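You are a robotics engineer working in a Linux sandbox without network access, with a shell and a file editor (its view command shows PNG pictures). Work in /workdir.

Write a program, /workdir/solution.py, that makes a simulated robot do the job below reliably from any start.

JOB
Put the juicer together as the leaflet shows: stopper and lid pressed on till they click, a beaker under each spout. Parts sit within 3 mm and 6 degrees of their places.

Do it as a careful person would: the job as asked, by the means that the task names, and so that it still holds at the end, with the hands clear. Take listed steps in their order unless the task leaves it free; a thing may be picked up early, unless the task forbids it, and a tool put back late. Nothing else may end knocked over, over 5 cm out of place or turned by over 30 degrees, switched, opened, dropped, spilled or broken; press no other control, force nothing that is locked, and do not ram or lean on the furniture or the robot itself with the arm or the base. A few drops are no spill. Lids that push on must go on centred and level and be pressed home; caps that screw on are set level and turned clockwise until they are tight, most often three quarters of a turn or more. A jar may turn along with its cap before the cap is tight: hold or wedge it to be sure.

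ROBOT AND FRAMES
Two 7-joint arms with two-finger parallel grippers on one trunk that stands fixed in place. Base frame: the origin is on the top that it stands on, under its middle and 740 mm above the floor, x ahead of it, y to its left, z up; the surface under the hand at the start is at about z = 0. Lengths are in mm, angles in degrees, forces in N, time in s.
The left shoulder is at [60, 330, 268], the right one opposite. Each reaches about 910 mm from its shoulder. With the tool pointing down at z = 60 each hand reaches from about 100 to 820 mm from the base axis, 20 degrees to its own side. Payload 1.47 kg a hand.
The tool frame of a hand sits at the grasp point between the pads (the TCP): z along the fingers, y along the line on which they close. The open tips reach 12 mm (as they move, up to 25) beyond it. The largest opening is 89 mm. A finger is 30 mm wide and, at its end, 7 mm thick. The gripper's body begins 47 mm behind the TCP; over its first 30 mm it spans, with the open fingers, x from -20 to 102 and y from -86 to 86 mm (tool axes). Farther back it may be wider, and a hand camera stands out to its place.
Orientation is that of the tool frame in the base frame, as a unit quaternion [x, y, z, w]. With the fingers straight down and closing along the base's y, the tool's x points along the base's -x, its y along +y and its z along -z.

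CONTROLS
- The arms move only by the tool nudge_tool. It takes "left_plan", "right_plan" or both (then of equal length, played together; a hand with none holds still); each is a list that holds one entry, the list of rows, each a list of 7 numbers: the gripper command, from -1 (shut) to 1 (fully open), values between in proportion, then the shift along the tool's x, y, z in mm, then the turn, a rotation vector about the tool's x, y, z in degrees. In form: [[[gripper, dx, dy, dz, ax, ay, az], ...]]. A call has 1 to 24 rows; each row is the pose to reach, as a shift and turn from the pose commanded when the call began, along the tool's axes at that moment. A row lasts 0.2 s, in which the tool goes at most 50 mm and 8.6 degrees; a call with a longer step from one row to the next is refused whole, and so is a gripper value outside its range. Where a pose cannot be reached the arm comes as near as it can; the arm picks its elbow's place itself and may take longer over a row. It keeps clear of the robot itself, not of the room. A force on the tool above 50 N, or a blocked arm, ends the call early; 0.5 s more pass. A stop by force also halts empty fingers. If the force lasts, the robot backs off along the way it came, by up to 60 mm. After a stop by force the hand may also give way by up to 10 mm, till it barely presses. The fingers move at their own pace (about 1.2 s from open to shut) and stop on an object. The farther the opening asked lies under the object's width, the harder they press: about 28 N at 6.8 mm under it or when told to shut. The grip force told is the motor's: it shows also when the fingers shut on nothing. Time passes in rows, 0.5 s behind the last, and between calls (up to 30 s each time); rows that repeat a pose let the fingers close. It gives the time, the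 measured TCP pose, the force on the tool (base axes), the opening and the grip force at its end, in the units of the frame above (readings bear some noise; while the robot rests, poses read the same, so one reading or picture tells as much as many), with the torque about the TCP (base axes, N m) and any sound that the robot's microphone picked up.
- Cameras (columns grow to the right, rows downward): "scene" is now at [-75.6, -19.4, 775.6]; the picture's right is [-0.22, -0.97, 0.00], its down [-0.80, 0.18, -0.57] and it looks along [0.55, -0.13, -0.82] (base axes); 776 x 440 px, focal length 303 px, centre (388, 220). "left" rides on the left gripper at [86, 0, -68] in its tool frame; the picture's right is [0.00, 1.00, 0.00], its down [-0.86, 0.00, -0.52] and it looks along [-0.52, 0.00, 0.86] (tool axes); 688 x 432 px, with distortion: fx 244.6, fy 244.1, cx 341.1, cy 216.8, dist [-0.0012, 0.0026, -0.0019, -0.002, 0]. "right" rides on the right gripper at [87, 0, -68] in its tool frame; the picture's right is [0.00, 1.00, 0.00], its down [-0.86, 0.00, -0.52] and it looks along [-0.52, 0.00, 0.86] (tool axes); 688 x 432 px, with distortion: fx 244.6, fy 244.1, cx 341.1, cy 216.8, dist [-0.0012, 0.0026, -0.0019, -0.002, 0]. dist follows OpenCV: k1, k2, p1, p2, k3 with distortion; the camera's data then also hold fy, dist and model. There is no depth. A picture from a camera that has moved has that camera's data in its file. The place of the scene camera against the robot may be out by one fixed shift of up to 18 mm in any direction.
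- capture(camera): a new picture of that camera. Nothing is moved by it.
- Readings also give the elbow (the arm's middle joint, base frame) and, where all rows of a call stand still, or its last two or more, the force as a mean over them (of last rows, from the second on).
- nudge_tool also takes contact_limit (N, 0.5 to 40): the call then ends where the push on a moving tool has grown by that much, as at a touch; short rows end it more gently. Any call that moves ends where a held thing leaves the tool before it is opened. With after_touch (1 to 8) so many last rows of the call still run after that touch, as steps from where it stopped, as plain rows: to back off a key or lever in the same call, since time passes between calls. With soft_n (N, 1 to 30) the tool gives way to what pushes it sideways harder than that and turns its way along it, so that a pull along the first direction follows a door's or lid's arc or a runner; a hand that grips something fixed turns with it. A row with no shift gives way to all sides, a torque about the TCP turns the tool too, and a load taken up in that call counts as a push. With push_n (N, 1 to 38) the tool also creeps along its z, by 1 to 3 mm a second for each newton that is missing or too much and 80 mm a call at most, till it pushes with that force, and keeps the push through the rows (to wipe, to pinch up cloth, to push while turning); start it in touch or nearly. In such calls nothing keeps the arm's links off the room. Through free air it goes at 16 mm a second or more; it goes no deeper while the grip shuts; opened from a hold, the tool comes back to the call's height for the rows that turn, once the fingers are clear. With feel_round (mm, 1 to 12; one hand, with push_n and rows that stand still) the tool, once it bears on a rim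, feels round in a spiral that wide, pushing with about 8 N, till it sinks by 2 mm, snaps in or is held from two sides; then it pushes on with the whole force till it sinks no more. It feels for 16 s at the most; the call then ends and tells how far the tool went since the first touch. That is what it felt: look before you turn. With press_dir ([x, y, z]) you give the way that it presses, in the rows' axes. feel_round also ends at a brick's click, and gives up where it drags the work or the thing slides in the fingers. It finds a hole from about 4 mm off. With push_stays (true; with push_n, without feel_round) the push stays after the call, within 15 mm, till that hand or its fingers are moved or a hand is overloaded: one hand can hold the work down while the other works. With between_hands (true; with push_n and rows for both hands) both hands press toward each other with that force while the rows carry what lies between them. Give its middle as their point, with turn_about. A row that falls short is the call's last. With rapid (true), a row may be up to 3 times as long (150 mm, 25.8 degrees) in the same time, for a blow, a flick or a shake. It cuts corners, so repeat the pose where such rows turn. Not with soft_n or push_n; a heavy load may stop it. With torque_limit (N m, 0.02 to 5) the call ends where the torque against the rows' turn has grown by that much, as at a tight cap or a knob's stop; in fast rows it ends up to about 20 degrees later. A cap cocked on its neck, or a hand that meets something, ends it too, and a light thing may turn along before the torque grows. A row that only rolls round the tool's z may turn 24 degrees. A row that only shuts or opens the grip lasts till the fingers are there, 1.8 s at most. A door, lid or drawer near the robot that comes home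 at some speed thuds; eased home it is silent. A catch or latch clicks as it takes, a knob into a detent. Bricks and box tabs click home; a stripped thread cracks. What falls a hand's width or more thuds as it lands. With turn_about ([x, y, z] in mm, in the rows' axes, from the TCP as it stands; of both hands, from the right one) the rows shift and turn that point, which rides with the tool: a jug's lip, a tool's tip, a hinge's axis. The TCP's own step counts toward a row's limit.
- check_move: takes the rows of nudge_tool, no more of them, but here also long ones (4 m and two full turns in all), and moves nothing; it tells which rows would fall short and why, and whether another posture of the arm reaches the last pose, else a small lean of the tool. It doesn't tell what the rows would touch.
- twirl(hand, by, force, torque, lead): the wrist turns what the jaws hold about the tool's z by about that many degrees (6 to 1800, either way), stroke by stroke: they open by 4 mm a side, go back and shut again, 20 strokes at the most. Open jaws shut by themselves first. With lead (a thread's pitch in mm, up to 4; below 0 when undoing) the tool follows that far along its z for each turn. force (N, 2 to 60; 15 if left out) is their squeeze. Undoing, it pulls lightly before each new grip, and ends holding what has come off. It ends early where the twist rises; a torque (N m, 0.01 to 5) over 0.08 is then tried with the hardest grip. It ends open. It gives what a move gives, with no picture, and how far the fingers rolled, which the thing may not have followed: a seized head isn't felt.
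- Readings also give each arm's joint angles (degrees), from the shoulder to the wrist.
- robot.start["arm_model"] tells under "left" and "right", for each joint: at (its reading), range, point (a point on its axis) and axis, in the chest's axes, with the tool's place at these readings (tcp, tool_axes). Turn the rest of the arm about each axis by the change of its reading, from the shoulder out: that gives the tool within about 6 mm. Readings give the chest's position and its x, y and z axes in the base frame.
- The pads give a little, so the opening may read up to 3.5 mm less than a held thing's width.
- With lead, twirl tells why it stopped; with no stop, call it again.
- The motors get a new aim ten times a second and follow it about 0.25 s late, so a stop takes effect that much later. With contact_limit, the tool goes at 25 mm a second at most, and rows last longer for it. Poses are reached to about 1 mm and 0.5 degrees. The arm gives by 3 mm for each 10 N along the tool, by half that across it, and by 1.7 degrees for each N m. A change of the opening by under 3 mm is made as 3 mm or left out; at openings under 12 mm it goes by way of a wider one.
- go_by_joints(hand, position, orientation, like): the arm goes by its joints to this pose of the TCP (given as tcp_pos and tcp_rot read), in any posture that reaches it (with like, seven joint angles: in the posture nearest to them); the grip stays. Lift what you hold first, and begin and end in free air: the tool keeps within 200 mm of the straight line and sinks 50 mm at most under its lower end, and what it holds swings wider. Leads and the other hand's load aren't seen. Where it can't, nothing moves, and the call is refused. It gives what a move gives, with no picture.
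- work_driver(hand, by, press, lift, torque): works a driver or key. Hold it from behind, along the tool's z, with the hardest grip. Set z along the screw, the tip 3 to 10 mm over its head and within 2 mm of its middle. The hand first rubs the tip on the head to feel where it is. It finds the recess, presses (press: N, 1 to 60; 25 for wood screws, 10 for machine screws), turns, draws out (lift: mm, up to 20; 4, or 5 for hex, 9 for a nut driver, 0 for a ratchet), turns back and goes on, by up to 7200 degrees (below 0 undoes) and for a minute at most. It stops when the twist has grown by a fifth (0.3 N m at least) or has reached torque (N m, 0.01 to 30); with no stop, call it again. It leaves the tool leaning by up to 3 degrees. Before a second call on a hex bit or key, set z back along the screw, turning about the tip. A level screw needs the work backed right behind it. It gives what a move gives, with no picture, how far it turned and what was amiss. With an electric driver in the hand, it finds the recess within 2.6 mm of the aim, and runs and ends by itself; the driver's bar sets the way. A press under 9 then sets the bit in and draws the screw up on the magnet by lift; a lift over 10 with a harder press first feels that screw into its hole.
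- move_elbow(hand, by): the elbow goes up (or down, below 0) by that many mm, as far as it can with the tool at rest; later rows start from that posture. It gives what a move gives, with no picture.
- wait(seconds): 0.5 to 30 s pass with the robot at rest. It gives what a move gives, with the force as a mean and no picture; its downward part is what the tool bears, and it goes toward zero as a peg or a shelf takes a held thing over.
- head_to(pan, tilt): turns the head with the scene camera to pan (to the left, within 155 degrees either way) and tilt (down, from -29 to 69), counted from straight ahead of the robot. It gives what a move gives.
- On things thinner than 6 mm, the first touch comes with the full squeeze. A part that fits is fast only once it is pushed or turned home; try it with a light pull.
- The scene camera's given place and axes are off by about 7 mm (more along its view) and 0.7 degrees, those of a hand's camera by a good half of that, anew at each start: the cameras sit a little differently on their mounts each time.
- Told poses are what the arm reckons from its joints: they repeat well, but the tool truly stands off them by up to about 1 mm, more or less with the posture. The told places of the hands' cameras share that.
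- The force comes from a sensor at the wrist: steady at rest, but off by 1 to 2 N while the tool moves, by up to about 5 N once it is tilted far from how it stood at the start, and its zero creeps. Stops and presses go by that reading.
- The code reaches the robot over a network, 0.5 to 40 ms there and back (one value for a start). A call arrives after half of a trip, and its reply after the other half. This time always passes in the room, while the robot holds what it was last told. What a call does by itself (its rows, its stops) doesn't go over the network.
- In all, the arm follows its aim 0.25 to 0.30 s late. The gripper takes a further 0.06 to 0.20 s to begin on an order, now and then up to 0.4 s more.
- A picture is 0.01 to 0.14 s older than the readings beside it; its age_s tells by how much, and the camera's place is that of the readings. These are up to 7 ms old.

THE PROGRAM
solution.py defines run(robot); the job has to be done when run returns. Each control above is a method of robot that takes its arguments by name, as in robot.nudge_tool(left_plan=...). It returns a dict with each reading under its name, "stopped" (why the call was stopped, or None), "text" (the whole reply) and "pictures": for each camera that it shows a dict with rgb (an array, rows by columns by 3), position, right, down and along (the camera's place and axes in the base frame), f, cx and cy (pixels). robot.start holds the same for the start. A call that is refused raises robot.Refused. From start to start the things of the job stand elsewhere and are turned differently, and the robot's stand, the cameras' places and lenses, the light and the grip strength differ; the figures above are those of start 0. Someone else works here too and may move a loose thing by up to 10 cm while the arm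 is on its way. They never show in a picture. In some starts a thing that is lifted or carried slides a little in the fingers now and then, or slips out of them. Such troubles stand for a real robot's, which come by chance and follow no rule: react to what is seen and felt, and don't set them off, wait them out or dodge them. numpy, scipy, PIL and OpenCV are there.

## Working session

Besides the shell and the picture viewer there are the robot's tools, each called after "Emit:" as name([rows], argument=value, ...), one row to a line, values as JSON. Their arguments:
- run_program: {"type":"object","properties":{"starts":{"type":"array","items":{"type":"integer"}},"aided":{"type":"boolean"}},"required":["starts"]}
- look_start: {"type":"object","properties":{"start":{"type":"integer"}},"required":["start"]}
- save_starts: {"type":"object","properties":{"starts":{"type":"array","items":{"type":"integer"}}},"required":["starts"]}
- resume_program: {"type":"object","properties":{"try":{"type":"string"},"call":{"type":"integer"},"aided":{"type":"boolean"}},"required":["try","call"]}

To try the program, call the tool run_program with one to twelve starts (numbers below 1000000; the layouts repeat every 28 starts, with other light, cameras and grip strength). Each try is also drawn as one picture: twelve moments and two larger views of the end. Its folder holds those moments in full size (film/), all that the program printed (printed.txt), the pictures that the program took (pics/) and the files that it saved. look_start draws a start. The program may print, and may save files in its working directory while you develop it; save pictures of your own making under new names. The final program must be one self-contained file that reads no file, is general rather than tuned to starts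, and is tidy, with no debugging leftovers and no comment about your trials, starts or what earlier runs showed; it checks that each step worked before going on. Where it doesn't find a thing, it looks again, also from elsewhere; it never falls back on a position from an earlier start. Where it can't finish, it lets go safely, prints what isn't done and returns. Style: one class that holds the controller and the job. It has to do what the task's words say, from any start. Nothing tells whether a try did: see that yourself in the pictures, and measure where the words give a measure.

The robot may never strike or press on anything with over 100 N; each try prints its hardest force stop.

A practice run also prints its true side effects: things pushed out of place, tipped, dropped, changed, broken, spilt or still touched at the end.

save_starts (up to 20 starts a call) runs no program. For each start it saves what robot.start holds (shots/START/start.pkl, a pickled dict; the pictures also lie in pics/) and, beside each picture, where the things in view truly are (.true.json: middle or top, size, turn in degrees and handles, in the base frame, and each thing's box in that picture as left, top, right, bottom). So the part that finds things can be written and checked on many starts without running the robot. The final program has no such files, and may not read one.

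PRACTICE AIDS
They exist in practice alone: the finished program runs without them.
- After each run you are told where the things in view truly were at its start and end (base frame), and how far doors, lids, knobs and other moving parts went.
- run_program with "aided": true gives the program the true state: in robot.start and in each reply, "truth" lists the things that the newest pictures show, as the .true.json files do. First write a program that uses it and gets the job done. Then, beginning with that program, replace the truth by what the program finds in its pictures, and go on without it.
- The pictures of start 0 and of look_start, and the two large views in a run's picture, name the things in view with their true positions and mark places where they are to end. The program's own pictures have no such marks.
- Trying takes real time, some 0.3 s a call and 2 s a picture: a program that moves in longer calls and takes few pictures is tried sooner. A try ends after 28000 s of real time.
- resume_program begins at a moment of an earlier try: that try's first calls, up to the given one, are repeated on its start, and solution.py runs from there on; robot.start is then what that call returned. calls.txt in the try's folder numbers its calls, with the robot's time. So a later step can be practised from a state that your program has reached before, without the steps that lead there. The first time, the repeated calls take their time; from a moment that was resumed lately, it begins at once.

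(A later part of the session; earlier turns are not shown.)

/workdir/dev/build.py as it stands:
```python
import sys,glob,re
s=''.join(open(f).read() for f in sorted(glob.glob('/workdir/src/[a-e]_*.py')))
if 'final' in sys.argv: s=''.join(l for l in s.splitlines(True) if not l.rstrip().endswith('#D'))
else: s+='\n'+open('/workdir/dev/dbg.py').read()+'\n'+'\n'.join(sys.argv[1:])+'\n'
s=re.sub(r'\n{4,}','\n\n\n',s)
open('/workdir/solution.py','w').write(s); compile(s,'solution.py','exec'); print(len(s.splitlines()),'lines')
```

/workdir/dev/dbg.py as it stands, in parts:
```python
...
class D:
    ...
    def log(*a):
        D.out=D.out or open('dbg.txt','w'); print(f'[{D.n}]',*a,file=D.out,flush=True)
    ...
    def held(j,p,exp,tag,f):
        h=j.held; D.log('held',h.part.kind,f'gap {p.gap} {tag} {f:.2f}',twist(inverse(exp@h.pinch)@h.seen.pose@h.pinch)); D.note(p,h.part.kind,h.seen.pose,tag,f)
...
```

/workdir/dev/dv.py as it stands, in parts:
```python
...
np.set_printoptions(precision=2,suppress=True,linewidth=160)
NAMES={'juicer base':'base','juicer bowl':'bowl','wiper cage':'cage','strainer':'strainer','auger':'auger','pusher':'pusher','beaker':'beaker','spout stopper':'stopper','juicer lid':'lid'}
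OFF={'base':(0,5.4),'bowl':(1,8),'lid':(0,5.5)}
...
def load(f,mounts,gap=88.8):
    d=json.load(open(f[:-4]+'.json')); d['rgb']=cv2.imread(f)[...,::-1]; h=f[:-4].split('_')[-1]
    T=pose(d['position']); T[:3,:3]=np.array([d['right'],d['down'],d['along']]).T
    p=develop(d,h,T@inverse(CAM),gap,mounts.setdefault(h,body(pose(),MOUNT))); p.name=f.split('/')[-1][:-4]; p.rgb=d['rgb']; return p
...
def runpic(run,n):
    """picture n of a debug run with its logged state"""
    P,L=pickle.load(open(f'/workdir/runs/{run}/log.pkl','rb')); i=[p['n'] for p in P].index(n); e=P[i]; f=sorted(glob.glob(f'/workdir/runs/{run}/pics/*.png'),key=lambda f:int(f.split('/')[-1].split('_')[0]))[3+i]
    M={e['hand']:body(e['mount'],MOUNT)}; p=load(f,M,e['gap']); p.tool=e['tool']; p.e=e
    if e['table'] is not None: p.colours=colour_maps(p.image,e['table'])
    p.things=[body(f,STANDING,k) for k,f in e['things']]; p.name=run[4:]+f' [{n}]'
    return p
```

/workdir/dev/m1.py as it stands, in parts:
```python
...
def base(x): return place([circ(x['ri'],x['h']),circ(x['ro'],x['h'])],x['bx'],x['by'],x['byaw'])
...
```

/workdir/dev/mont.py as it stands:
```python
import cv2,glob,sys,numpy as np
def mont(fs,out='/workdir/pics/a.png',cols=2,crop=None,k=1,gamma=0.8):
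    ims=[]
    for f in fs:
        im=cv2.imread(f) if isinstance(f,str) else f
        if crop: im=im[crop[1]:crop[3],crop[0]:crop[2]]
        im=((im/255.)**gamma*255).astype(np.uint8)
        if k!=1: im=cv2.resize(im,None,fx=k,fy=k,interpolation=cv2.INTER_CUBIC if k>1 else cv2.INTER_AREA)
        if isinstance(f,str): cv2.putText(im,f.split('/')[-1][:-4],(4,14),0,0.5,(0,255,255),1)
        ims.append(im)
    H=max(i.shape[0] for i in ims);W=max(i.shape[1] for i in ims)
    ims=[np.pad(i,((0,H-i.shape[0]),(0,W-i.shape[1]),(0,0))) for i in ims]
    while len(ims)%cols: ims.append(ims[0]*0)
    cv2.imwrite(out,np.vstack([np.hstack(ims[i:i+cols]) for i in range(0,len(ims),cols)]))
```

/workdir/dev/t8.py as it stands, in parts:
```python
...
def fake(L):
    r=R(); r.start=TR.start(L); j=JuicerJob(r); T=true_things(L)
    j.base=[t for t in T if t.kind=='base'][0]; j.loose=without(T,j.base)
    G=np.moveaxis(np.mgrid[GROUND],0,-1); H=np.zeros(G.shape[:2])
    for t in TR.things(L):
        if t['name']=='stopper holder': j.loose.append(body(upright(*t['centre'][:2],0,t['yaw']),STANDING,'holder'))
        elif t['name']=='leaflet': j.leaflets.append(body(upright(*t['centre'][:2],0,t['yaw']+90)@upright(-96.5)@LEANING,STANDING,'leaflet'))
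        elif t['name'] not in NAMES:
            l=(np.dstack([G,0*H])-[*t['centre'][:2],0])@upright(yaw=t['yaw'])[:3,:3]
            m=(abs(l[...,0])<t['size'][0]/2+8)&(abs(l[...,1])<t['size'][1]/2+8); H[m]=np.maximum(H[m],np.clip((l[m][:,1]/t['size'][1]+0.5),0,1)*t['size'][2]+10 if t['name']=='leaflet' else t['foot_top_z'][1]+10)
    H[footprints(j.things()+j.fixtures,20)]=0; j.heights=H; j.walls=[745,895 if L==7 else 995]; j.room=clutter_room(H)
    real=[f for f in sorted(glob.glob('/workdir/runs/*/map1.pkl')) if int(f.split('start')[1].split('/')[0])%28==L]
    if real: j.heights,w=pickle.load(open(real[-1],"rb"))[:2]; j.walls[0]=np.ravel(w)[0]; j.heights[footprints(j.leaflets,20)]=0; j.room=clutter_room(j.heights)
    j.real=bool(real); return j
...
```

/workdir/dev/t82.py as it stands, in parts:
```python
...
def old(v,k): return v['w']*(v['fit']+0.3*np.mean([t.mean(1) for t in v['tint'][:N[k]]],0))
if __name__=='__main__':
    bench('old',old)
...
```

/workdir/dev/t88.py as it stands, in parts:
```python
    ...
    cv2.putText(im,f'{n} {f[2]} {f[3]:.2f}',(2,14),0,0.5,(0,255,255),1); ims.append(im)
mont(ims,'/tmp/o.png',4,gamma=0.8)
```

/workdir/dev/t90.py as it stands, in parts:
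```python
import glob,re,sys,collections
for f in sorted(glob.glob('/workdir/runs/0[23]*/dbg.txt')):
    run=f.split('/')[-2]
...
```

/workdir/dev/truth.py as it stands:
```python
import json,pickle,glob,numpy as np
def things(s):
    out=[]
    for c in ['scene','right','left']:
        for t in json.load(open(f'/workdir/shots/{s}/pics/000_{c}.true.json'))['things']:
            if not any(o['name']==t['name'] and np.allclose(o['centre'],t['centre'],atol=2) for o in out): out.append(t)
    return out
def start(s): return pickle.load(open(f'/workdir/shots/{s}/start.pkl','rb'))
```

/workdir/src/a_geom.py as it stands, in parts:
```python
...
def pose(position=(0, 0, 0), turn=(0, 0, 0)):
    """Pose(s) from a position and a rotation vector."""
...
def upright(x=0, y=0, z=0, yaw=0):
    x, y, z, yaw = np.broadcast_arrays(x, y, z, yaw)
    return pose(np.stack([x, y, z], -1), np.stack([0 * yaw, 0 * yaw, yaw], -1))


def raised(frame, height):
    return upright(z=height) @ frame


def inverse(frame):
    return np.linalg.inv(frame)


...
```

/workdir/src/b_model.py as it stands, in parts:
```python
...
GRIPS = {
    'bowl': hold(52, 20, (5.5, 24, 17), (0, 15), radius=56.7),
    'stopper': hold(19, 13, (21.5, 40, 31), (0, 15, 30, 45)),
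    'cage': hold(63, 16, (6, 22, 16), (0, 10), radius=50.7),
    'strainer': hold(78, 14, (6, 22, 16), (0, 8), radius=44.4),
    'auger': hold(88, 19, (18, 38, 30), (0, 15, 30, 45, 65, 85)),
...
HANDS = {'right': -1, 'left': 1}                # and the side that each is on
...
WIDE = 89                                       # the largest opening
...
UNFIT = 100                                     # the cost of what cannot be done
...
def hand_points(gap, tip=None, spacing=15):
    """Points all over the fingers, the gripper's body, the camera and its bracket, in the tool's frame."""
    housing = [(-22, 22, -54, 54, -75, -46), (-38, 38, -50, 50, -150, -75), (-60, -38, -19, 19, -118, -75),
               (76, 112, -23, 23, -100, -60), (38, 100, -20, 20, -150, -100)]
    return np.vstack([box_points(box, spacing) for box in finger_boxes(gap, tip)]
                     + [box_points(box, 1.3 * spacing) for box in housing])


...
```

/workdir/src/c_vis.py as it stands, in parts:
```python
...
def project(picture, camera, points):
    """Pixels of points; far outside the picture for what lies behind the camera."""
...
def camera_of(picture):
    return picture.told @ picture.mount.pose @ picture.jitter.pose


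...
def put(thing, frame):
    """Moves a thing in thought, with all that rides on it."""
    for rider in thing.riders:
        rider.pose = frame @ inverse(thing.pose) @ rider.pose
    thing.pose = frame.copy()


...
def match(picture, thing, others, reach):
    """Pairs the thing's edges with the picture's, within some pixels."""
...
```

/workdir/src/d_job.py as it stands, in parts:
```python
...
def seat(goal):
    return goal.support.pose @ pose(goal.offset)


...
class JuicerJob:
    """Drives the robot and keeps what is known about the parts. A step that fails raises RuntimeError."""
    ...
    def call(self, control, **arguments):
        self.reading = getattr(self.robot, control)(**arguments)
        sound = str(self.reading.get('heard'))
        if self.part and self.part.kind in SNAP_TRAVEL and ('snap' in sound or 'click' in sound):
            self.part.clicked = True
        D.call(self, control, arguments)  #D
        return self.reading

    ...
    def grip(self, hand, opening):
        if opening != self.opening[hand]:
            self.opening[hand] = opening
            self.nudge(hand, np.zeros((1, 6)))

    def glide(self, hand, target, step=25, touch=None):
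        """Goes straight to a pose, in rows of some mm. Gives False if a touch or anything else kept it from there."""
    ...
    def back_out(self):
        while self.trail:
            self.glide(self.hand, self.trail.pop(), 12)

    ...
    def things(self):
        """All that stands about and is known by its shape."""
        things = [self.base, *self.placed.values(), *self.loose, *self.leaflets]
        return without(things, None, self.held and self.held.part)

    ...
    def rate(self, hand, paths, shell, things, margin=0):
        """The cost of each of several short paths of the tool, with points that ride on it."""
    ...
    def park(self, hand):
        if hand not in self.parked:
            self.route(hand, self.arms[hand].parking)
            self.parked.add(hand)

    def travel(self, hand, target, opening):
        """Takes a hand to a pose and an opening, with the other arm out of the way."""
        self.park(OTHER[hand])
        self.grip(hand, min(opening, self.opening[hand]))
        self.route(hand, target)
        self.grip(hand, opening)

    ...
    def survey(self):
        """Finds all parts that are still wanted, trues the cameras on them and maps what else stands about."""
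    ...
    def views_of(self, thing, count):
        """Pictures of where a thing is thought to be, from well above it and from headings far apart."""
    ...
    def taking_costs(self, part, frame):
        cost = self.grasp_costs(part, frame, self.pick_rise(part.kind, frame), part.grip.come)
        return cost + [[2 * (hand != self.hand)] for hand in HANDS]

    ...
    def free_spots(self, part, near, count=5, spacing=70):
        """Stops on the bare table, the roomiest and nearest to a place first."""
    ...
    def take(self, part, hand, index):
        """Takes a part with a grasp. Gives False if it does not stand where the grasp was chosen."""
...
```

```bash
cd /workdir; cat > dev/exp_fall.py <<'E'
TN={'bowl':'juicer bowl','lid':'juicer lid'}; OFFS={'bowl':(1,8),'lid':(0,5.5)}
def truth_of(j,kind):
    for cam in ('scene',):
        r=j.robot.capture(camera=cam); D.n+=1; D.pics.append(dict(n=D.n,hand='scene',truth=r.get('truth')))
        for t in r.get('truth') or []:
            if t['name']==TN[kind]: return t
def fall_run(self):
    self.survey(); rng=np.random.default_rng(int(abs(self.base.pose[0,3])*1000))
    for kind in ('bowl','lid'):
        part=next(p for p in self.loose if p.kind==kind)
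        for rep in range(4):
            try:
                stop=self.free_spots(part,(380,rng.uniform(-500,0)))[0]; self.part,self.goal=part,stop
                part.grip=GRIPS[kind]; c=self.taking_costs(part,part.pose); s,i=np.unravel_index(c.argmin(),c.shape); hand=list(HANDS)[s]
                if c.min()>=UNFIT or not self.take(part,hand,i): continue
                h=rng.uniform(150,250); fr=raised(seat(stop),h)@upright(yaw=np.arange(0,360,15)); t=fr@inverse(self.held.place)
                c=self.rate(hand,t[:,None],hand_points(20),self.things()); t=t[(c+rng.uniform(0,3,len(c))).argmin()]
                a=rng.uniform(0,6.28); v=np.array([np.cos(a),np.sin(a),0])*50
                self.travel(hand,pose(-v)@t,0); self.opening[hand]=part.grip.width+rng.uniform(3,6)
                self.glide(hand,pose(v)@t,20); self.held=None; self.call('wait',seconds=4); self.park(hand)
                tr=truth_of(self,kind); print(kind,round(h),'from',seat(stop)[:2,3],tr and (tr['centre'],tr['tilt'],tr['yaw'],tr['foot_top_z']))
                if not tr: break
                if tr['tilt']<5 and tr['foot_top_z'][0]<3: put(part,upright(*tr['centre'][:2],0,tr['yaw'])@upright(*-np.array(OFFS[kind]))); continue
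                put(part,upright(*tr['centre'][:2])); D.log('FALLEN',kind,tr); self.views_of(part,3); break
            except RuntimeError as e: print('trouble',e); self.back_out(); self.held=None; self.grip(self.hand,WIDE); break
JuicerJob.run=fall_run
E
python3 dev/build.py "MAXFAIL=12" "$(cat dev/exp_fall.py)"
```

```text
2270 lines
```

Emit:
run_program(starts=[0,24,31,35,36,41,47,55,60,62,64,69], aided=true)

```text
start 0: the program ran to its end; ended at 222 s after 120 calls; force stops 0; side effects: ju bowl was dropped, not set down; ju lid was dropped, not set down; picture: runs/035_start0/film.png
truly, at the start (base frame, mm): juicer base middle [522.0, -141.0, 99.0], turned 73.0 degrees; juicer bowl middle [226.0, -372.0, 31.0], turned 111.0 degrees; wiper cage middle [278.0, 41.0, 36.0], turned 115.0 degrees; strainer middle [456.0, 32.0, 43.0], turned -160.0 degrees; auger middle [265.0, 278.0, 49.0], turned -114.0 degrees; pusher middle [419.0, 176.0, 39.0], turned -171.0 degrees; beaker middle [415.0, 293.0, 50.0], turned -172.0 degrees; beaker middle [246.0, -569.0, 50.0], turned 116.0 degrees; spout stopper middle [370.0, -198.0, 13.0], turned 141.0 degrees; juicer lid middle [487.0, -452.0, 58.0], turned 139.0 degrees; empty carrot pouch middle [293.0, 370.0, 60.0], turned 0.0 degrees; empty kale pouch middle [428.0, 370.0, 60.0], turned 0.0 degrees; stopper holder middle [483.0, -290.0, 8.0], turned -90.0 degrees; leaflet middle [642.0, 200.0, 133.0], turned -90.0 degrees; empty kale pouch middle [293.0, 455.0, 60.0], turned 0.0 degrees; empty carrot pouch middle [428.0, 455.0, 60.0], turned 0.0 degrees
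truly, at the end (base frame, mm): juicer base middle [522.0, -141.0, 99.0], turned 73.0 degrees; juicer bowl middle [449.0, -238.0, 67.0], turned 111.0 degrees; wiper cage middle [278.0, 41.0, 36.0], turned 115.0 degrees; strainer middle [456.0, 32.0, 43.0], turned -160.0 degrees; auger middle [265.0, 278.0, 49.0], turned -114.0 degrees; pusher middle [419.0, 176.0, 39.0], turned -171.0 degrees; beaker middle [415.0, 293.0, 50.0], turned -172.0 degrees; beaker middle [246.0, -569.0, 50.0], turned 116.0 degrees; spout stopper middle [370.0, -198.0, 13.0], turned 141.0 degrees; juicer lid middle [191.0, -418.0, 45.0], turned 157.0 degrees; filling stand middle [357.0, 695.0, 71.0], turned -90.0 degrees
bowl 234 from [ 300. -340.] ([449.0, -238.0, 67.0], 88, 111.0, [-2.0, 136.0])
lid 195 from [ 380. -440.] ([262.0, -452.0, 58.0], 0, -93.0, [0.0, 115.0])
lid 242 from [ 380. -440.] ([191.0, -418.0, 45.0], 124, 157.0, [-54.0, 144.0])

start 24: the program ran to its end; ended at 294 s after 160 calls; force stops 0; side effects: ju bowl was dropped, not set down; ju lid was dropped, not set down; picture: runs/035_start24/film.png
truly, at the start (base frame, mm): juicer base middle [346.0, -233.0, 99.0], turned 12.0 degrees; juicer bowl middle [374.0, -617.0, 31.0], turned 108.0 degrees; wiper cage middle [154.0, -110.0, 36.0], turned -42.0 degrees; strainer middle [427.0, -27.0, 43.0], turned -157.0 degrees; auger middle [126.0, 137.0, 49.0], turned 78.0 degrees; pusher middle [331.0, 154.0, 39.0], turned -136.0 degrees; beaker middle [428.0, 175.0, 50.0], turned 78.0 degrees; beaker middle [306.0, -415.0, 50.0], turned -33.0 degrees; spout stopper middle [495.0, -206.0, 13.0], turned -113.0 degrees; juicer lid middle [581.0, -558.0, 58.0], turned 92.0 degrees; leaflet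 middle [626.0, 75.0, 133.0], turned -90.0 degrees; empty kale pouch middle [428.0, 270.0, 60.0], turned 0.0 degrees; stopper holder middle [483.0, -390.0, 8.0], turned -90.0 degrees; empty carrot pouch middle [293.0, 270.0, 60.0], turned 0.0 degrees; empty carrot pouch middle [428.0, 355.0, 60.0], turned 0.0 degrees
truly, at the end (base frame, mm): juicer base middle [346.0, -233.0, 99.0], turned 12.0 degrees; juicer bowl middle [336.0, -516.0, 31.0], turned 74.0 degrees; wiper cage middle [154.0, -110.0, 36.0], turned -42.0 degrees; strainer middle [427.0, -27.0, 43.0], turned -157.0 degrees; auger middle [126.0, 137.0, 49.0], turned 78.0 degrees; pusher middle [331.0, 154.0, 39.0], turned -136.0 degrees; beaker middle [428.0, 175.0, 50.0], turned 78.0 degrees; beaker middle [285.0, -328.0, 50.0], turned -13.0 degrees; spout stopper middle [495.0, -206.0, 13.0], turned -113.0 degrees; juicer lid middle [-27.0, -673.0, 57.0], turned -22.0 degrees; small croquette middle [143.0, -892.0, 17.0], turned -90.0 degrees; blue bridge middle [240.0, 595.0, 5.0], turned -90.0 degrees; filling stand middle [357.0, 595.0, 71.0], turned -90.0 degrees
bowl 165 from [ 340. -620.] ([473.0, -706.0, 31.0], 0, 43.0, [0.0, 62.0])
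bowl 177 from [ 340. -620.] ([361.0, -616.0, 31.0], 0, -74.0, [0.0, 62.0])
bowl 217 from [ 340. -620.] ([307.0, -450.0, 31.0], 0, 55.0, [0.0, 62.0])
bowl 215 from [ 340. -620.] ([531.0, -541.0, 65.0], 142, 93.0, [-20.0, 150.0])
lid 221 from [ 180. -540.] ([-27.0, -673.0, 57.0], 111, -22.0, [-53.0, 166.0])

start 31: the program ran to its end; ended at 282 s after 160 calls; force stops 0; side effects: ju lid broken; ju bowl was dropped, not set down; picture: runs/035_start31/film.png
truly, at the start (base frame, mm): juicer base middle [261.0, -169.0, 99.0], turned 34.0 degrees; juicer bowl middle [130.0, -503.0, 31.0], turned 5.0 degrees; wiper cage middle [305.0, 77.0, 36.0], turned 9.0 degrees; strainer middle [460.0, -171.0, 43.0], turned 91.0 degrees; auger middle [8.0, 132.0, 49.0], turned -118.0 degrees; pusher middle [128.0, -4.0, 39.0], turned 6.0 degrees; beaker middle [364.0, 191.0, 50.0], turned -5.0 degrees; beaker middle [411.0, -638.0, 50.0], turned 39.0 degrees; spout stopper middle [369.0, -330.0, 13.0], turned -60.0 degrees; juicer lid middle [568.0, -419.0, 58.0], turned -136.0 degrees; stopper holder middle [433.0, -340.0, 8.0], turned -90.0 degrees; leaflet middle [602.0, 120.0, 133.0], turned -90.0 degrees; empty kale pouch middle [378.0, 320.0, 60.0], turned 0.0 degrees; empty carrot pouch middle [243.0, 320.0, 60.0], turned 0.0 degrees; empty carrot pouch middle [378.0, 405.0, 60.0], turned 0.0 degrees
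truly, at the end (base frame, mm): juicer base middle [261.0, -169.0, 99.0], turned 34.0 degrees; juicer bowl middle [375.0, -551.0, 31.0], turned 84.0 degrees; wiper cage middle [305.0, 77.0, 36.0], turned 9.0 degrees; strainer middle [460.0, -171.0, 43.0], turned 91.0 degrees; auger middle [8.0, 132.0, 49.0], turned -118.0 degrees; pusher middle [128.0, -4.0, 39.0], turned 6.0 degrees; beaker middle [364.0, 191.0, 50.0], turned -5.0 degrees; beaker middle [449.0, -646.0, 50.0], turned -28.0 degrees; spout stopper middle [390.0, -329.0, 11.0], turned -89.0 degrees; juicer lid middle [-7383.0, 5252.0, -60710.0], turned -177.0 degrees; filling stand middle [307.0, 645.0, 71.0], turned -90.0 degrees; small croquette middle [173.0, -842.0, 17.0], turned -90.0 degrees; short divider middle [279.0, -910.0, 27.0], turned -90.0 degrees; blue bridge middle [190.0, 645.0, 5.0], turned -90.0 degrees; long divider middle [327.0, -910.0, 27.0], turned -90.0 degrees; chicken bite middle [173.0, -911.0, 20.0], turned -90.0 degrees
bowl 165 from [ 260. -500.] ([319.0, -439.0, 31.0], 0, 43.0, [0.0, 62.0])
bowl 246 from [ 260. -500.] ([219.0, -438.0, 31.0], 0, -173.0, [0.0, 62.0])
bowl 152 from [ 260. -500.] ([281.0, -584.0, 31.0], 0, 106.0, [0.0, 62.0])
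bowl 178 from [ 260. -500.] ([375.0, -551.0, 31.0], 0, 84.0, [0.0, 62.0])
lid 240 from [ 260. -420.] ([252.0, -410.0, 58.0], 0, -62.0, [0.0, 115.0])
lid 245 from [ 260. -420.] ([-7383.0, 5252.0, -60710.0], 54, -177.0, [-60820.0, -60599.0])

start 35: the program ran to its end; ended at 282 s after 154 calls; force stops 0; side effects: ju lid was dropped, not set down; ju bowl was dropped, not set down; picture: runs/035_start35/film.png
truly, at the start (base frame, mm): juicer base middle [195.0, -492.0, 99.0], turned 126.0 degrees; juicer bowl middle [209.0, -785.0, 31.0], turned 120.0 degrees; wiper cage middle [252.0, -293.0, 36.0], turned 162.0 degrees; strainer middle [417.0, -345.0, 43.0], turned 143.0 degrees; auger middle [187.0, -104.0, 49.0], turned -75.0 degrees; pusher middle [375.0, -106.0, 39.0], turned -13.0 degrees; beaker middle [477.0, -146.0, 50.0], turned -162.0 degrees; beaker middle [301.0, -1025.0, 50.0], turned 89.0 degrees; spout stopper middle [452.0, -518.0, 13.0], turned -142.0 degrees; juicer lid middle [467.0, -835.0, 58.0], turned -112.0 degrees; empty carrot pouch middle [293.0, -30.0, 60.0], turned 0.0 degrees; empty kale pouch middle [293.0, 55.0, 60.0], turned 0.0 degrees; empty kale pouch middle [428.0, -30.0, 60.0], turned 0.0 degrees; empty carrot pouch middle [428.0, 55.0, 60.0], turned 0.0 degrees
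truly, at the end (base frame, mm): juicer base middle [195.0, -492.0, 99.0], turned 126.0 degrees; juicer bowl middle [216.0, -791.0, 31.0], turned -101.0 degrees; wiper cage middle [252.0, -293.0, 36.0], turned 162.0 degrees; strainer middle [417.0, -345.0, 43.0], turned 143.0 degrees; auger middle [187.0, -104.0, 49.0], turned -75.0 degrees; pusher middle [375.0, -106.0, 39.0], turned -13.0 degrees; beaker middle [477.0, -146.0, 50.0], turned -162.0 degrees; beaker middle [301.0, -1025.0, 50.0], turned 89.0 degrees; spout stopper middle [452.0, -518.0, 13.0], turned -142.0 degrees; juicer lid middle [194.0, -632.0, 63.0], turned -82.0 degrees; stopper holder middle [483.0, -690.0, 8.0], turned -90.0 degrees
bowl 160 from [ 280. -700.] ([292.0, -760.0, 31.0], 0, 34.0, [0.0, 62.0])
bowl 156 from [ 280. -700.] ([393.0, -693.0, 31.0], 0, 82.0, [0.0, 62.0])
bowl 218 from [ 280. -700.] ([265.0, -781.0, 363.0], 16, 103.0, [299.0, 427.0])
lid 235 from [160.  20.] ([135.0, 126.0, 58.0], 0, -142.0, [0.0, 115.0])
lid 205 from [ 360. -600.] ([194.0, -632.0, 63.0], 103, -82.0, [-40.0, 166.0])

start 36: the program ran to its end; ended at 428 s after 223 calls; force stops 0; side effects: ju bowl was dropped, not set down; ju lid was dropped, not set down; picture: runs/035_start36/film.png
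truly, at the start (base frame, mm): juicer base middle [245.0, 143.0, 99.0], turned -29.0 degrees; juicer bowl middle [277.0, -90.0, 31.0], turned -9.0 degrees; wiper cage middle [241.0, 324.0, 36.0], turned -95.0 degrees; strainer middle [461.0, 335.0, 43.0], turned 78.0 degrees; auger middle [302.0, 465.0, 49.0], turned -20.0 degrees; pusher middle [141.0, 429.0, 39.0], turned -83.0 degrees; beaker middle [436.0, 468.0, 50.0], turned -117.0 degrees; beaker middle [283.0, -283.0, 50.0], turned -67.0 degrees; spout stopper middle [444.0, -393.0, 13.0], turned 59.0 degrees; juicer lid middle [511.0, -230.0, 58.0], turned -42.0 degrees; empty kale pouch middle [293.0, 655.0, 60.0], turned 0.0 degrees; empty carrot pouch middle [293.0, 570.0, 60.0], turned 0.0 degrees; blue bridge middle [240.0, 895.0, 5.0], turned -90.0 degrees; empty carrot pouch middle [428.0, 655.0, 60.0], turned 0.0 degrees; stopper holder middle [483.0, -90.0, 8.0], turned -90.0 degrees; empty kale pouch middle [428.0, 570.0, 60.0], turned 0.0 degrees
truly, at the end (base frame, mm): juicer base middle [245.0, 143.0, 99.0], turned -29.0 degrees; juicer bowl middle [426.0, 8.0, 31.0], turned 38.0 degrees; wiper cage middle [241.0, 324.0, 36.0], turned -95.0 degrees; strainer middle [461.0, 335.0, 43.0], turned 78.0 degrees; auger middle [302.0, 465.0, 49.0], turned -20.0 degrees; pusher middle [141.0, 429.0, 39.0], turned -83.0 degrees; beaker middle [436.0, 468.0, 50.0], turned -117.0 degrees; beaker middle [303.0, -336.0, 50.0], turned -45.0 degrees; spout stopper middle [444.0, -393.0, 13.0], turned 59.0 degrees; juicer lid middle [443.0, -116.0, 50.0], turned -180.0 degrees; stopper holder middle [483.0, -90.0, 8.0], turned -90.0 degrees; rice roll slice middle [223.0, -728.0, 16.0], turned -90.0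 degrees; short divider middle [329.0, -660.0, 27.0], turned -90.0 degrees; chicken bite middle [223.0, -661.0, 20.0], turned -90.0 degrees; rice roll slice middle [143.0, -728.0, 16.0], turned -90.0 degrees; long divider middle [377.0, -660.0, 27.0], turned -90.0 degrees
bowl 171 from [300. -80.] ([258.0, -25.0, 31.0], 0, -166.0, [0.0, 62.0])
bowl 242 from [ 280. -100.] ([248.0, -26.0, 31.0], 0, 33.0, [0.0, 62.0])
bowl 176 from [ 280. -100.] ([358.0, -240.0, 31.0], 0, 32.0, [0.0, 62.0])
bowl 152 from [ 280. -100.] ([426.0, 6.0, 31.0], 0, 37.0, [0.0, 62.0])
lid 166 from [ 520. -260.] ([563.0, -232.0, 58.0], 0, -37.0, [0.0, 115.0])
lid 215 from [ 200. -100.] ([443.0, -116.0, 50.0], 121, -180.0, [-36.0, 136.0])

start 41: the program ran to its end; ended at 215 s after 119 calls; force stops 0; side effects: ju lid was dropped, not set down; ju bowl was dropped, not set down; picture: runs/035_start41/film.png
truly, at the start (base frame, mm): juicer base middle [395.0, -135.0, 99.0], turned 89.0 degrees; juicer bowl middle [119.0, -513.0, 31.0], turned -38.0 degrees; wiper cage middle [122.0, 22.0, 36.0], turned 78.0 degrees; strainer middle [321.0, 29.0, 43.0], turned 82.0 degrees; auger middle [295.0, 158.0, 49.0], turned -93.0 degrees; pusher middle [74.0, 218.0, 39.0], turned 81.0 degrees; beaker middle [391.0, 176.0, 50.0], turned -170.0 degrees; beaker middle [495.0, -614.0, 50.0], turned -7.0 degrees; spout stopper middle [291.0, -257.0, 13.0], turned 137.0 degrees; juicer lid middle [459.0, -481.0, 58.0], turned -77.0 degrees; leaflet middle [560.0, 203.0, 133.0], turned -89.0 degrees; stopper holder middle [433.0, -340.0, 8.0], turned -90.0 degrees; empty kale pouch middle [378.0, 320.0, 60.0], turned 0.0 degrees; empty carrot pouch middle [243.0, 320.0, 60.0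], turned 0.0 degrees; empty carrot pouch middle [378.0, 405.0, 60.0], turned 0.0 degrees
truly, at the end (base frame, mm): juicer base middle [395.0, -135.0, 99.0], turned 89.0 degrees; juicer bowl middle [166.0, -471.0, 31.0], turned 98.0 degrees; wiper cage middle [122.0, 22.0, 36.0], turned 78.0 degrees; strainer middle [321.0, 29.0, 43.0], turned 82.0 degrees; auger middle [295.0, 158.0, 49.0], turned -93.0 degrees; pusher middle [74.0, 218.0, 39.0], turned 81.0 degrees; beaker middle [391.0, 176.0, 50.0], turned -170.0 degrees; beaker middle [505.0, -633.0, 50.0], turned 10.0 degrees; spout stopper middle [291.0, -257.0, 13.0], turned 137.0 degrees; juicer lid middle [427.0, -606.0, 63.0], turned 6.0 degrees; stopper holder middle [433.0, -340.0, 8.0], turned -90.0 degrees; long divider middle [327.0, -910.0, 27.0], turned -90.0 degrees; short divider middle [279.0, -910.0, 27.0], turned -90.0 degrees; divider holder middle [303.0, -910.0, 7.0], turned -90.0 degrees; filling stand middle [307.0, 645.0, 71.0], turned -90.0 degrees; blue bridge middle [190.0, 645.0, 5.0], turned -90.0 degrees
bowl 231 from [ 220. -540.] ([387.0, -586.0, 31.0], 0, 141.0, [0.0, 62.0])
bowl 166 from [ 220. -540.] ([155.0, -473.0, 63.0], 24, 111.0, [-9.0, 135.0])
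lid 168 from [ 540. -460.] ([427.0, -606.0, 63.0], 95, 6.0, [-36.0, 163.0])

start 47: the program ran to its end; ended at 245 s after 130 calls; force stops 0; side effects: ju bowl was dropped, not set down; ju lid was dropped, not set down; picture: runs/035_start47/film.png
truly, at the start (base frame, mm): juicer base middle [321.0, -116.0, 99.0], turned -24.0 degrees; juicer bowl middle [236.0, -414.0, 31.0], turned 84.0 degrees; wiper cage middle [248.0, 83.0, 36.0], turned -173.0 degrees; strainer middle [480.0, 87.0, 43.0], turned 170.0 degrees; auger middle [186.0, 216.0, 49.0], turned 172.0 degrees; pusher middle [282.0, 284.0, 39.0], turned 90.0 degrees; beaker middle [375.0, 136.0, 50.0], turned -77.0 degrees; beaker middle [485.0, -633.0, 50.0], turned -82.0 degrees; spout stopper middle [532.0, -200.0, 13.0], turned 130.0 degrees; juicer lid middle [455.0, -453.0, 58.0], turned -58.0 degrees; stopper holder middle [483.0, -290.0, 8.0], turned -90.0 degrees; leaflet middle [649.0, 177.0, 133.0], turned -90.0 degrees; empty kale pouch middle [428.0, 370.0, 60.0], turned 0.0 degrees; empty carrot pouch middle [293.0, 370.0, 60.0], turned 0.0 degrees; empty carrot pouch middle [428.0, 455.0, 60.0], turned 0.0 degrees
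truly, at the end (base frame, mm): juicer base middle [321.0, -116.0, 99.0], turned -24.0 degrees; juicer bowl middle [208.0, -905.0, 39.0], turned 4.0 degrees; wiper cage middle [248.0, 83.0, 36.0], turned -173.0 degrees; strainer middle [480.0, 87.0, 43.0], turned 170.0 degrees; auger middle [186.0, 216.0, 49.0], turned 172.0 degrees; pusher middle [282.0, 284.0, 39.0], turned 90.0 degrees; beaker middle [375.0, 136.0, 50.0], turned -77.0 degrees; beaker middle [485.0, -633.0, 50.0], turned -82.0 degrees; spout stopper middle [532.0, -200.0, 13.0], turned 130.0 degrees; juicer lid middle [338.0, -257.0, 45.0], turned -75.0 degrees; stopper holder middle [483.0, -290.0, 8.0], turned -90.0 degrees; blue bridge middle [240.0, 695.0, 5.0], turned -90.0 degrees; filling stand middle [357.0, 695.0, 71.0], turned -90.0 degrees
bowl 171 from [ 280. -340.] ([276.0, -278.0, 31.0], 0, 114.0, [0.0, 62.0])
bowl 182 from [ 280. -340.] ([340.0, -312.0, 31.0], 0, 127.0, [0.0, 62.0])
bowl 154 from [ 280. -340.] ([276.0, -790.0, 362.0], 15, -151.0, [313.0, 411.0])
lid 151 from [ 380. -440.] ([338.0, -257.0, 45.0], 124, -75.0, [-54.0, 144.0])

start 55: the program ran to its end; ended at 222 s after 114 calls; force stops 0; side effects: ju bowl was dropped, not set down; ju lid was dropped, not set down; picture: runs/035_start55/film.png
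truly, at the start (base frame, mm): juicer base middle [562.0, -255.0, 99.0], turned -179.0 degrees; juicer bowl middle [259.0, -455.0, 31.0], turned 93.0 degrees; wiper cage middle [211.0, -80.0, 36.0], turned -98.0 degrees; strainer middle [413.0, -63.0, 43.0], turned -12.0 degrees; auger middle [299.0, 163.0, 49.0], turned -56.0 degrees; pusher middle [402.0, 143.0, 39.0], turned -133.0 degrees; beaker middle [492.0, 166.0, 50.0], turned -161.0 degrees; beaker middle [285.0, -636.0, 50.0], turned 155.0 degrees; spout stopper middle [240.0, -244.0, 13.0], turned -11.0 degrees; juicer lid middle [470.0, -534.0, 58.0], turned -16.0 degrees; empty kale pouch middle [428.0, 270.0, 60.0], turned 0.0 degrees; empty carrot pouch middle [293.0, 270.0, 60.0], turned 0.0 degrees; stopper holder middle [483.0, -390.0, 8.0], turned -90.0 degrees; leaflet middle [642.0, 100.0, 133.0], turned -90.0 degrees; empty carrot pouch middle [428.0, 355.0, 60.0], turned 0.0 degrees; empty kale pouch middle [293.0, 355.0, 60.0], turned 0.0 degrees
truly, at the end (base frame, mm): juicer base middle [562.0, -255.0, 99.0], turned -179.0 degrees; juicer bowl middle [387.0, -60.0, 60.0], turned 160.0 degrees; wiper cage middle [211.0, -80.0, 36.0], turned -98.0 degrees; strainer middle [428.0, 22.0, 43.0], turned -35.0 degrees; auger middle [299.0, 163.0, 49.0], turned -56.0 degrees; pusher middle [402.0, 143.0, 39.0], turned -133.0 degrees; beaker middle [492.0, 166.0, 50.0], turned -161.0 degrees; beaker middle [285.0, -636.0, 50.0], turned 155.0 degrees; spout stopper middle [228.0, -223.0, 11.0], turned 42.0 degrees; juicer lid middle [201.0, -273.0, 65.0], turned -97.0 degrees; blue bridge middle [240.0, 595.0, 5.0], turned -90.0 degrees; stopper holder middle [483.0, -390.0, 8.0], turned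 -90.0 degrees; filling stand middle [357.0, 595.0, 71.0], turned -90.0 degrees
bowl 238 from [ 300. -400.] ([387.0, -60.0, 60.0], 69, 160.0, [-58.0, 178.0])
lid 183 from [ 300. -400.] ([270.0, -304.0, 58.0], 0, -165.0, [0.0, 115.0])
lid 173 from [ 320. -460.] ([201.0, -273.0, 65.0], 95, -97.0, [-24.0, 154.0])

start 60: the program ran to its end; ended at 148 s after 76 calls; force stops 0; side effects: none; picture: runs/035_start60/film.png
truly, at the start (base frame, mm): juicer base middle [337.0, -330.0, 99.0], turned -178.0 degrees; juicer bowl middle [217.0, -561.0, 31.0], turned 89.0 degrees; wiper cage middle [145.0, 2.0, 36.0], turned -45.0 degrees; strainer middle [442.0, -28.0, 43.0], turned -149.0 degrees; auger middle [209.0, 184.0, 49.0], turned -141.0 degrees; pusher middle [359.0, 181.0, 39.0], turned 62.0 degrees; beaker middle [475.0, 103.0, 50.0], turned -74.0 degrees; beaker middle [409.0, -688.0, 50.0], turned 131.0 degrees; spout stopper middle [486.0, -281.0, 13.0], turned 110.0 degrees; juicer lid middle [453.0, -528.0, 58.0], turned -89.0 degrees; leaflet middle [638.0, 117.0, 133.0], turned -88.0 degrees; stopper holder middle [483.0, -390.0, 8.0], turned -90.0 degrees; empty kale pouch middle [428.0, 270.0, 60.0], turned 0.0 degrees; empty carrot pouch middle [293.0, 270.0, 60.0], turned 0.0 degrees; empty carrot pouch middle [428.0, 355.0, 60.0], turned 0.0 degrees
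truly, at the end (base frame, mm): juicer base middle [337.0, -330.0, 99.0], turned -178.0 degrees; juicer bowl middle [229.0, -554.0, 31.0], turned 106.0 degrees; wiper cage middle [145.0, 2.0, 36.0], turned -45.0 degrees; strainer middle [442.0, -28.0, 43.0], turned -149.0 degrees; auger middle [209.0, 184.0, 49.0], turned -141.0 degrees; pusher middle [359.0, 181.0, 39.0], turned 62.0 degrees; beaker middle [475.0, 103.0, 50.0], turned -74.0 degrees; beaker middle [409.0, -688.0, 50.0], turned 131.0 degrees; spout stopper middle [486.0, -281.0, 13.0], turned 110.0 degrees; juicer lid middle [503.0, -750.0, 65.0], turned 49.0 degrees; long divider middle [377.0, -960.0, 27.0], turned -90.0 degrees; short divider middle [329.0, -960.0, 27.0], turned -90.0 degrees; divider holder middle [353.0, -960.0, 7.0], turned -90.0 degrees; blue bridge middle [240.0, 595.0, 5.0], turned -90.0 degrees; small croquette middle [223.0, -892.0, 17.0], turned -90.0 degrees; filling stand middle [357.0, 595.0, 71.0], turned -90.0 degrees
trouble the bowl did not come away
lid 175 from [ 540. -560.] ([503.0, -750.0, 65.0], 95, 49.0, [-20.0, 149.0])

start 62: the program ran to its end; ended at 249 s after 146 calls; force stops 0; side effects: ju lid was dropped, not set down; ju bowl was dropped, not set down; picture: runs/035_start62/film.png
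truly, at the start (base frame, mm): juicer base middle [220.0, 137.0, 99.0], turned 42.0 degrees; juicer bowl middle [208.0, -94.0, 31.0], turned -2.0 degrees; wiper cage middle [272.0, 320.0, 36.0], turned -90.0 degrees; strainer middle [460.0, 154.0, 43.0], turned -78.0 degrees; auger middle [233.0, 435.0, 49.0], turned 89.0 degrees; pusher middle [406.0, 336.0, 39.0], turned 51.0 degrees; beaker middle [478.0, 456.0, 50.0], turned -77.0 degrees; beaker middle [172.0, -245.0, 50.0], turned 129.0 degrees; spout stopper middle [411.0, -108.0, 13.0], turned -168.0 degrees; juicer lid middle [455.0, -219.0, 58.0], turned 88.0 degrees; empty kale pouch middle [428.0, 570.0, 60.0], turned 0.0 degrees; leaflet middle [638.0, 411.0, 133.0], turned -89.0 degrees; empty carrot pouch middle [293.0, 570.0, 60.0], turned 0.0 degrees; empty carrot pouch middle [428.0, 655.0, 60.0], turned 0.0 degrees; empty kale pouch middle [293.0, 655.0, 60.0], turned 0.0 degrees; stopper holder middle [483.0, -90.0, 8.0], turned -90.0 degrees
truly, at the end (base frame, mm): juicer base middle [220.0, 137.0, 99.0], turned 42.0 degrees; juicer bowl middle [315.0, -133.0, 31.0], turned -33.0 degrees; wiper cage middle [272.0, 320.0, 36.0], turned -90.0 degrees; pusher middle [406.0, 336.0, 39.0], turned 51.0 degrees; beaker middle [478.0, 456.0, 50.0], turned -77.0 degrees; beaker middle [137.0, -255.0, 50.0], turned 175.0 degrees; spout stopper middle [411.0, -108.0, 13.0], turned -168.0 degrees; juicer lid middle [480.0, -349.0, 58.0], turned 79.0 degrees; stopper holder middle [483.0, -90.0, 8.0], turned -90.0 degrees; rice roll slice middle [223.0, -728.0, 16.0], turned -90.0 degrees; short divider middle [329.0, -660.0, 27.0], turned -90.0 degrees; chicken bite middle [223.0, -661.0, 20.0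], turned -90.0 degrees; rice roll slice middle [143.0, -728.0, 16.0], turned -90.0 degrees; long divider middle [377.0, -660.0, 27.0], turned -90.0 degrees; chicken bite middle [143.0, -661.0, 20.0], turned -90.0 degrees; steel food tray middle [183.0, -660.0, 6.0], turned -90.0 degrees
bowl 173 from [ 300. -360.] ([229.0, -309.0, 31.0], 0, 119.0, [0.0, 62.0])
bowl 196 from [ 260. -100.] ([271.0, -273.0, 31.0], 0, -68.0, [0.0, 62.0])
trouble the left hand is held up on its way
trouble the left hand is held up on its way

start 64: the program ran to its end; ended at 224 s after 119 calls; force stops 0; side effects: ju lid was dropped, not set down; ju bowl was dropped, not set down; picture: runs/035_start64/film.png
truly, at the start (base frame, mm): juicer base middle [245.0, 143.0, 99.0], turned -29.0 degrees; juicer bowl middle [277.0, -90.0, 31.0], turned -9.0 degrees; wiper cage middle [241.0, 324.0, 36.0], turned -95.0 degrees; strainer middle [461.0, 335.0, 43.0], turned 78.0 degrees; auger middle [302.0, 465.0, 49.0], turned -20.0 degrees; beaker middle [436.0, 468.0, 50.0], turned -117.0 degrees; beaker middle [283.0, -283.0, 50.0], turned -67.0 degrees; spout stopper middle [444.0, -393.0, 13.0], turned 59.0 degrees; juicer lid middle [511.0, -230.0, 58.0], turned -42.0 degrees; empty kale pouch middle [428.0, 570.0, 60.0], turned 0.0 degrees; empty carrot pouch middle [293.0, 570.0, 60.0], turned 0.0 degrees; leaflet middle [639.0, 427.0, 133.0], turned -91.0 degrees; empty carrot pouch middle [428.0, 655.0, 60.0], turned 0.0 degrees; empty kale pouch middle [293.0, 655.0, 60.0], turned 0.0 degrees; stopper holder middle [483.0, -90.0, 8.0], turned -90.0 degrees
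truly, at the end (base frame, mm): juicer base middle [245.0, 143.0, 99.0], turned -29.0 degrees; juicer bowl middle [230.0, -60.0, 31.0], turned -152.0 degrees; wiper cage middle [241.0, 324.0, 36.0], turned -95.0 degrees; strainer middle [461.0, 335.0, 43.0], turned 78.0 degrees; auger middle [302.0, 465.0, 49.0], turned -20.0 degrees; pusher middle [141.0, 429.0, 39.0], turned -83.0 degrees; beaker middle [436.0, 468.0, 50.0], turned -117.0 degrees; beaker middle [283.0, -283.0, 50.0], turned -67.0 degrees; spout stopper middle [444.0, -393.0, 13.0], turned 59.0 degrees; juicer lid middle [433.0, -615.0, 59.0], turned 40.0 degrees; long divider middle [373.0, -660.0, 27.0], turned -90.0 degrees; short divider middle [329.0, -660.0, 27.0], turned -90.0 degrees; divider holder middle [353.0, -660.0, 7.0], turned -90.0 degrees; empty kale pouch middle [293.0, 655.0, 60.0], turned 0.0 degrees; leaflet middle [587.0, -930.0, 133.0], turned -90.0 degrees; empty carrot pouch middle [293.0, 570.0, 60.0], turned 0.0 degrees
bowl 179 from [ 280. -100.] ([289.0, -18.0, 31.0], 0, 146.0, [0.0, 62.0])
bowl 161 from [ 280. -100.] ([230.0, -59.0, 31.0], 0, -152.0, [0.0, 62.0])
trouble the bowl did not come away
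lid 223 from [ 540. -260.] ([433.0, -615.0, 59.0], 95, 40.0, [-21.0, 139.0])

start 69: the program ran to its end; ended at 329 s after 180 calls; force stops 0; side effects: ju lid was dropped, not set down; ju bowl was dropped, not set down; picture: runs/035_start69/film.png
truly, at the start (base frame, mm): juicer base middle [395.0, -135.0, 99.0], turned 89.0 degrees; juicer bowl middle [119.0, -513.0, 31.0], turned -38.0 degrees; wiper cage middle [122.0, 22.0, 36.0], turned 78.0 degrees; strainer middle [321.0, 29.0, 43.0], turned 82.0 degrees; auger middle [295.0, 158.0, 49.0], turned -93.0 degrees; pusher middle [74.0, 218.0, 39.0], turned 81.0 degrees; beaker middle [391.0, 176.0, 50.0], turned -170.0 degrees; beaker middle [495.0, -614.0, 50.0], turned -7.0 degrees; spout stopper middle [291.0, -257.0, 13.0], turned 137.0 degrees; juicer lid middle [459.0, -481.0, 58.0], turned -77.0 degrees; leaflet middle [560.0, 203.0, 133.0], turned -89.0 degrees; empty kale pouch middle [378.0, 320.0, 60.0], turned 0.0 degrees; empty carrot pouch middle [243.0, 320.0, 60.0], turned 0.0 degrees; stopper holder middle [433.0, -340.0, 8.0], turned -90.0 degrees; empty carrot pouch middle [378.0, 405.0, 60.0], turned 0.0 degrees; empty kale pouch middle [243.0, 405.0, 60.0], turned 0.0 degrees
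truly, at the end (base frame, mm): juicer base middle [395.0, -135.0, 99.0], turned 89.0 degrees; wiper cage middle [122.0, 22.0, 36.0], turned 78.0 degrees; strainer middle [332.0, 40.0, 43.0], turned 99.0 degrees; auger middle [295.0, 158.0, 49.0], turned -93.0 degrees; pusher middle [74.0, 218.0, 39.0], turned 81.0 degrees; beaker middle [391.0, 176.0, 50.0], turned -170.0 degrees; juicer lid middle [17.0, -158.0, 36.0], turned 162.0 degrees; filling stand middle [307.0, 645.0, 71.0], turned -90.0 degrees; blue bridge middle [190.0, 645.0, 5.0], turned -90.0 degrees; thumb nut middle [433.0, 690.0, 10.0], turned -90.0 degrees
bowl 226 from [ 180. -160.] ([208.0, -65.0, 31.0], 0, -172.0, [0.0, 62.0])
bowl 215 from [ 220. -540.] ([380.0, -584.0, 31.0], 0, 22.0, [0.0, 62.0])
bowl 224 from [ 220. -540.] ([266.0, -608.0, 31.0], 0, -23.0, [0.0, 62.0])
bowl 188 from [ 220. -540.] ([351.0, -510.0, 61.0], 132, -17.0, [-51.0, 173.0])
lid 171 from [ 240. -380.] ([260.0, -447.0, 58.0], 0, 37.0, [0.0, 115.0])
lid 186 from [ 180. -160.] ([17.0, -158.0, 36.0], 134, 162.0, [-65.0, 136.0])
```

```bash
cd /workdir; grep -B3 -A1 "STOPPED" runs/035_start60/dbg.txt | head -12 | cut -c1-200;  grep -B3 -A1 "STOPPED" runs/035_start64/dbg.txt | tail -22 | cut -c1-200; cat > dev/t91.py <<'E'
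from dv import *
import re
def samples():
    out=[]
    for d in sorted(glob.glob('/workdir/runs/035_*')):
        run=d.split('/')[-1]; P,L=pickle.load(open(d+'/log.pkl','rb'))
        for l in open(d+'/dbg.txt'):
            m=re.match(r'\[(\d+)\] FALLEN (\w+) (.*)',l)
            if m:
                tr=eval(m[3]); ns=[p['n'] for p in P if p['n']>int(m[1]) and p['hand']!='scene'][:3]
                if 0<tr['centre'][2]<100 and tr['tilt']>30 and len(ns)==3: out.append((run,m[2],ns,tr))
    return out
if __name__=='__main__':
    ims=[]
    for run,kind,ns,tr in samples():
        p=runpic(run,ns[0]); c=project(p,camera_of(p),np.array([tr['centre']]))[0].astype(int)
        im=cv2.copyMakeBorder(p.rgb[...,::-1],150,150,150,150,0)[c[1]+30:c[1]+270,c[0]+30:c[0]+270]; im=cv2.resize(im,None,fx=1.5,fy=1.5,interpolation=cv2.INTER_CUBIC)
        cv2.putText(im,f'{run} {kind} {tr["tilt"]}',(2,14),0,0.5,(0,255,255),1); ims.append(im)
    mont(ims,'/tmp/o.png',5,gamma=0.8)
E
cd dev; python3 t91.py
```

```text
[34] track bowl r [34] fit 0.72 w 1577 [ 0.3 -0.2 -0.   0.  -0.   0.1]
[37] track bowl r [37] fit 0.69 w 1542 [ 0.3  0.3 -0.   0.   0.   0.2]
[42] held bowl gap 5.6 first 0.93 [ 0.1  0.4  0.3 -0.5 -0.  -0. ]
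[45] STOPPED nudge_tool stopped in row 3 (right hand): the held thing left the tool; the commanded pose is now the measured one [ 280.2 -562.3  156.5]
[50] track lid r [50] fit 0.67 w 994 [-1.1 -0.6 -0.  -0.  -0.   1.1]
[76] track bowl l [76] fit 0.73 w 1548 [-1.  -0.4  0.   0.   0.   0.3]
[79] track bowl l [79] fit 0.70 w 1505 [ 0.5  0.8  0.   0.  -0.   0.2]
[84] held bowl gap 5.6 first 0.88 [-0.8 -0.3 -0.1 -0.1 -0.7 -0.6]
[86] STOPPED nudge_tool stopped in row 6 (left hand): the held thing left the tool; the commanded pose is now the measured one [201.   -1.9  96. ]
[91] track lid l [91] fit 0.68 w 719 [-0.8 -0.   0.  -0.  -0.   2.6]
```

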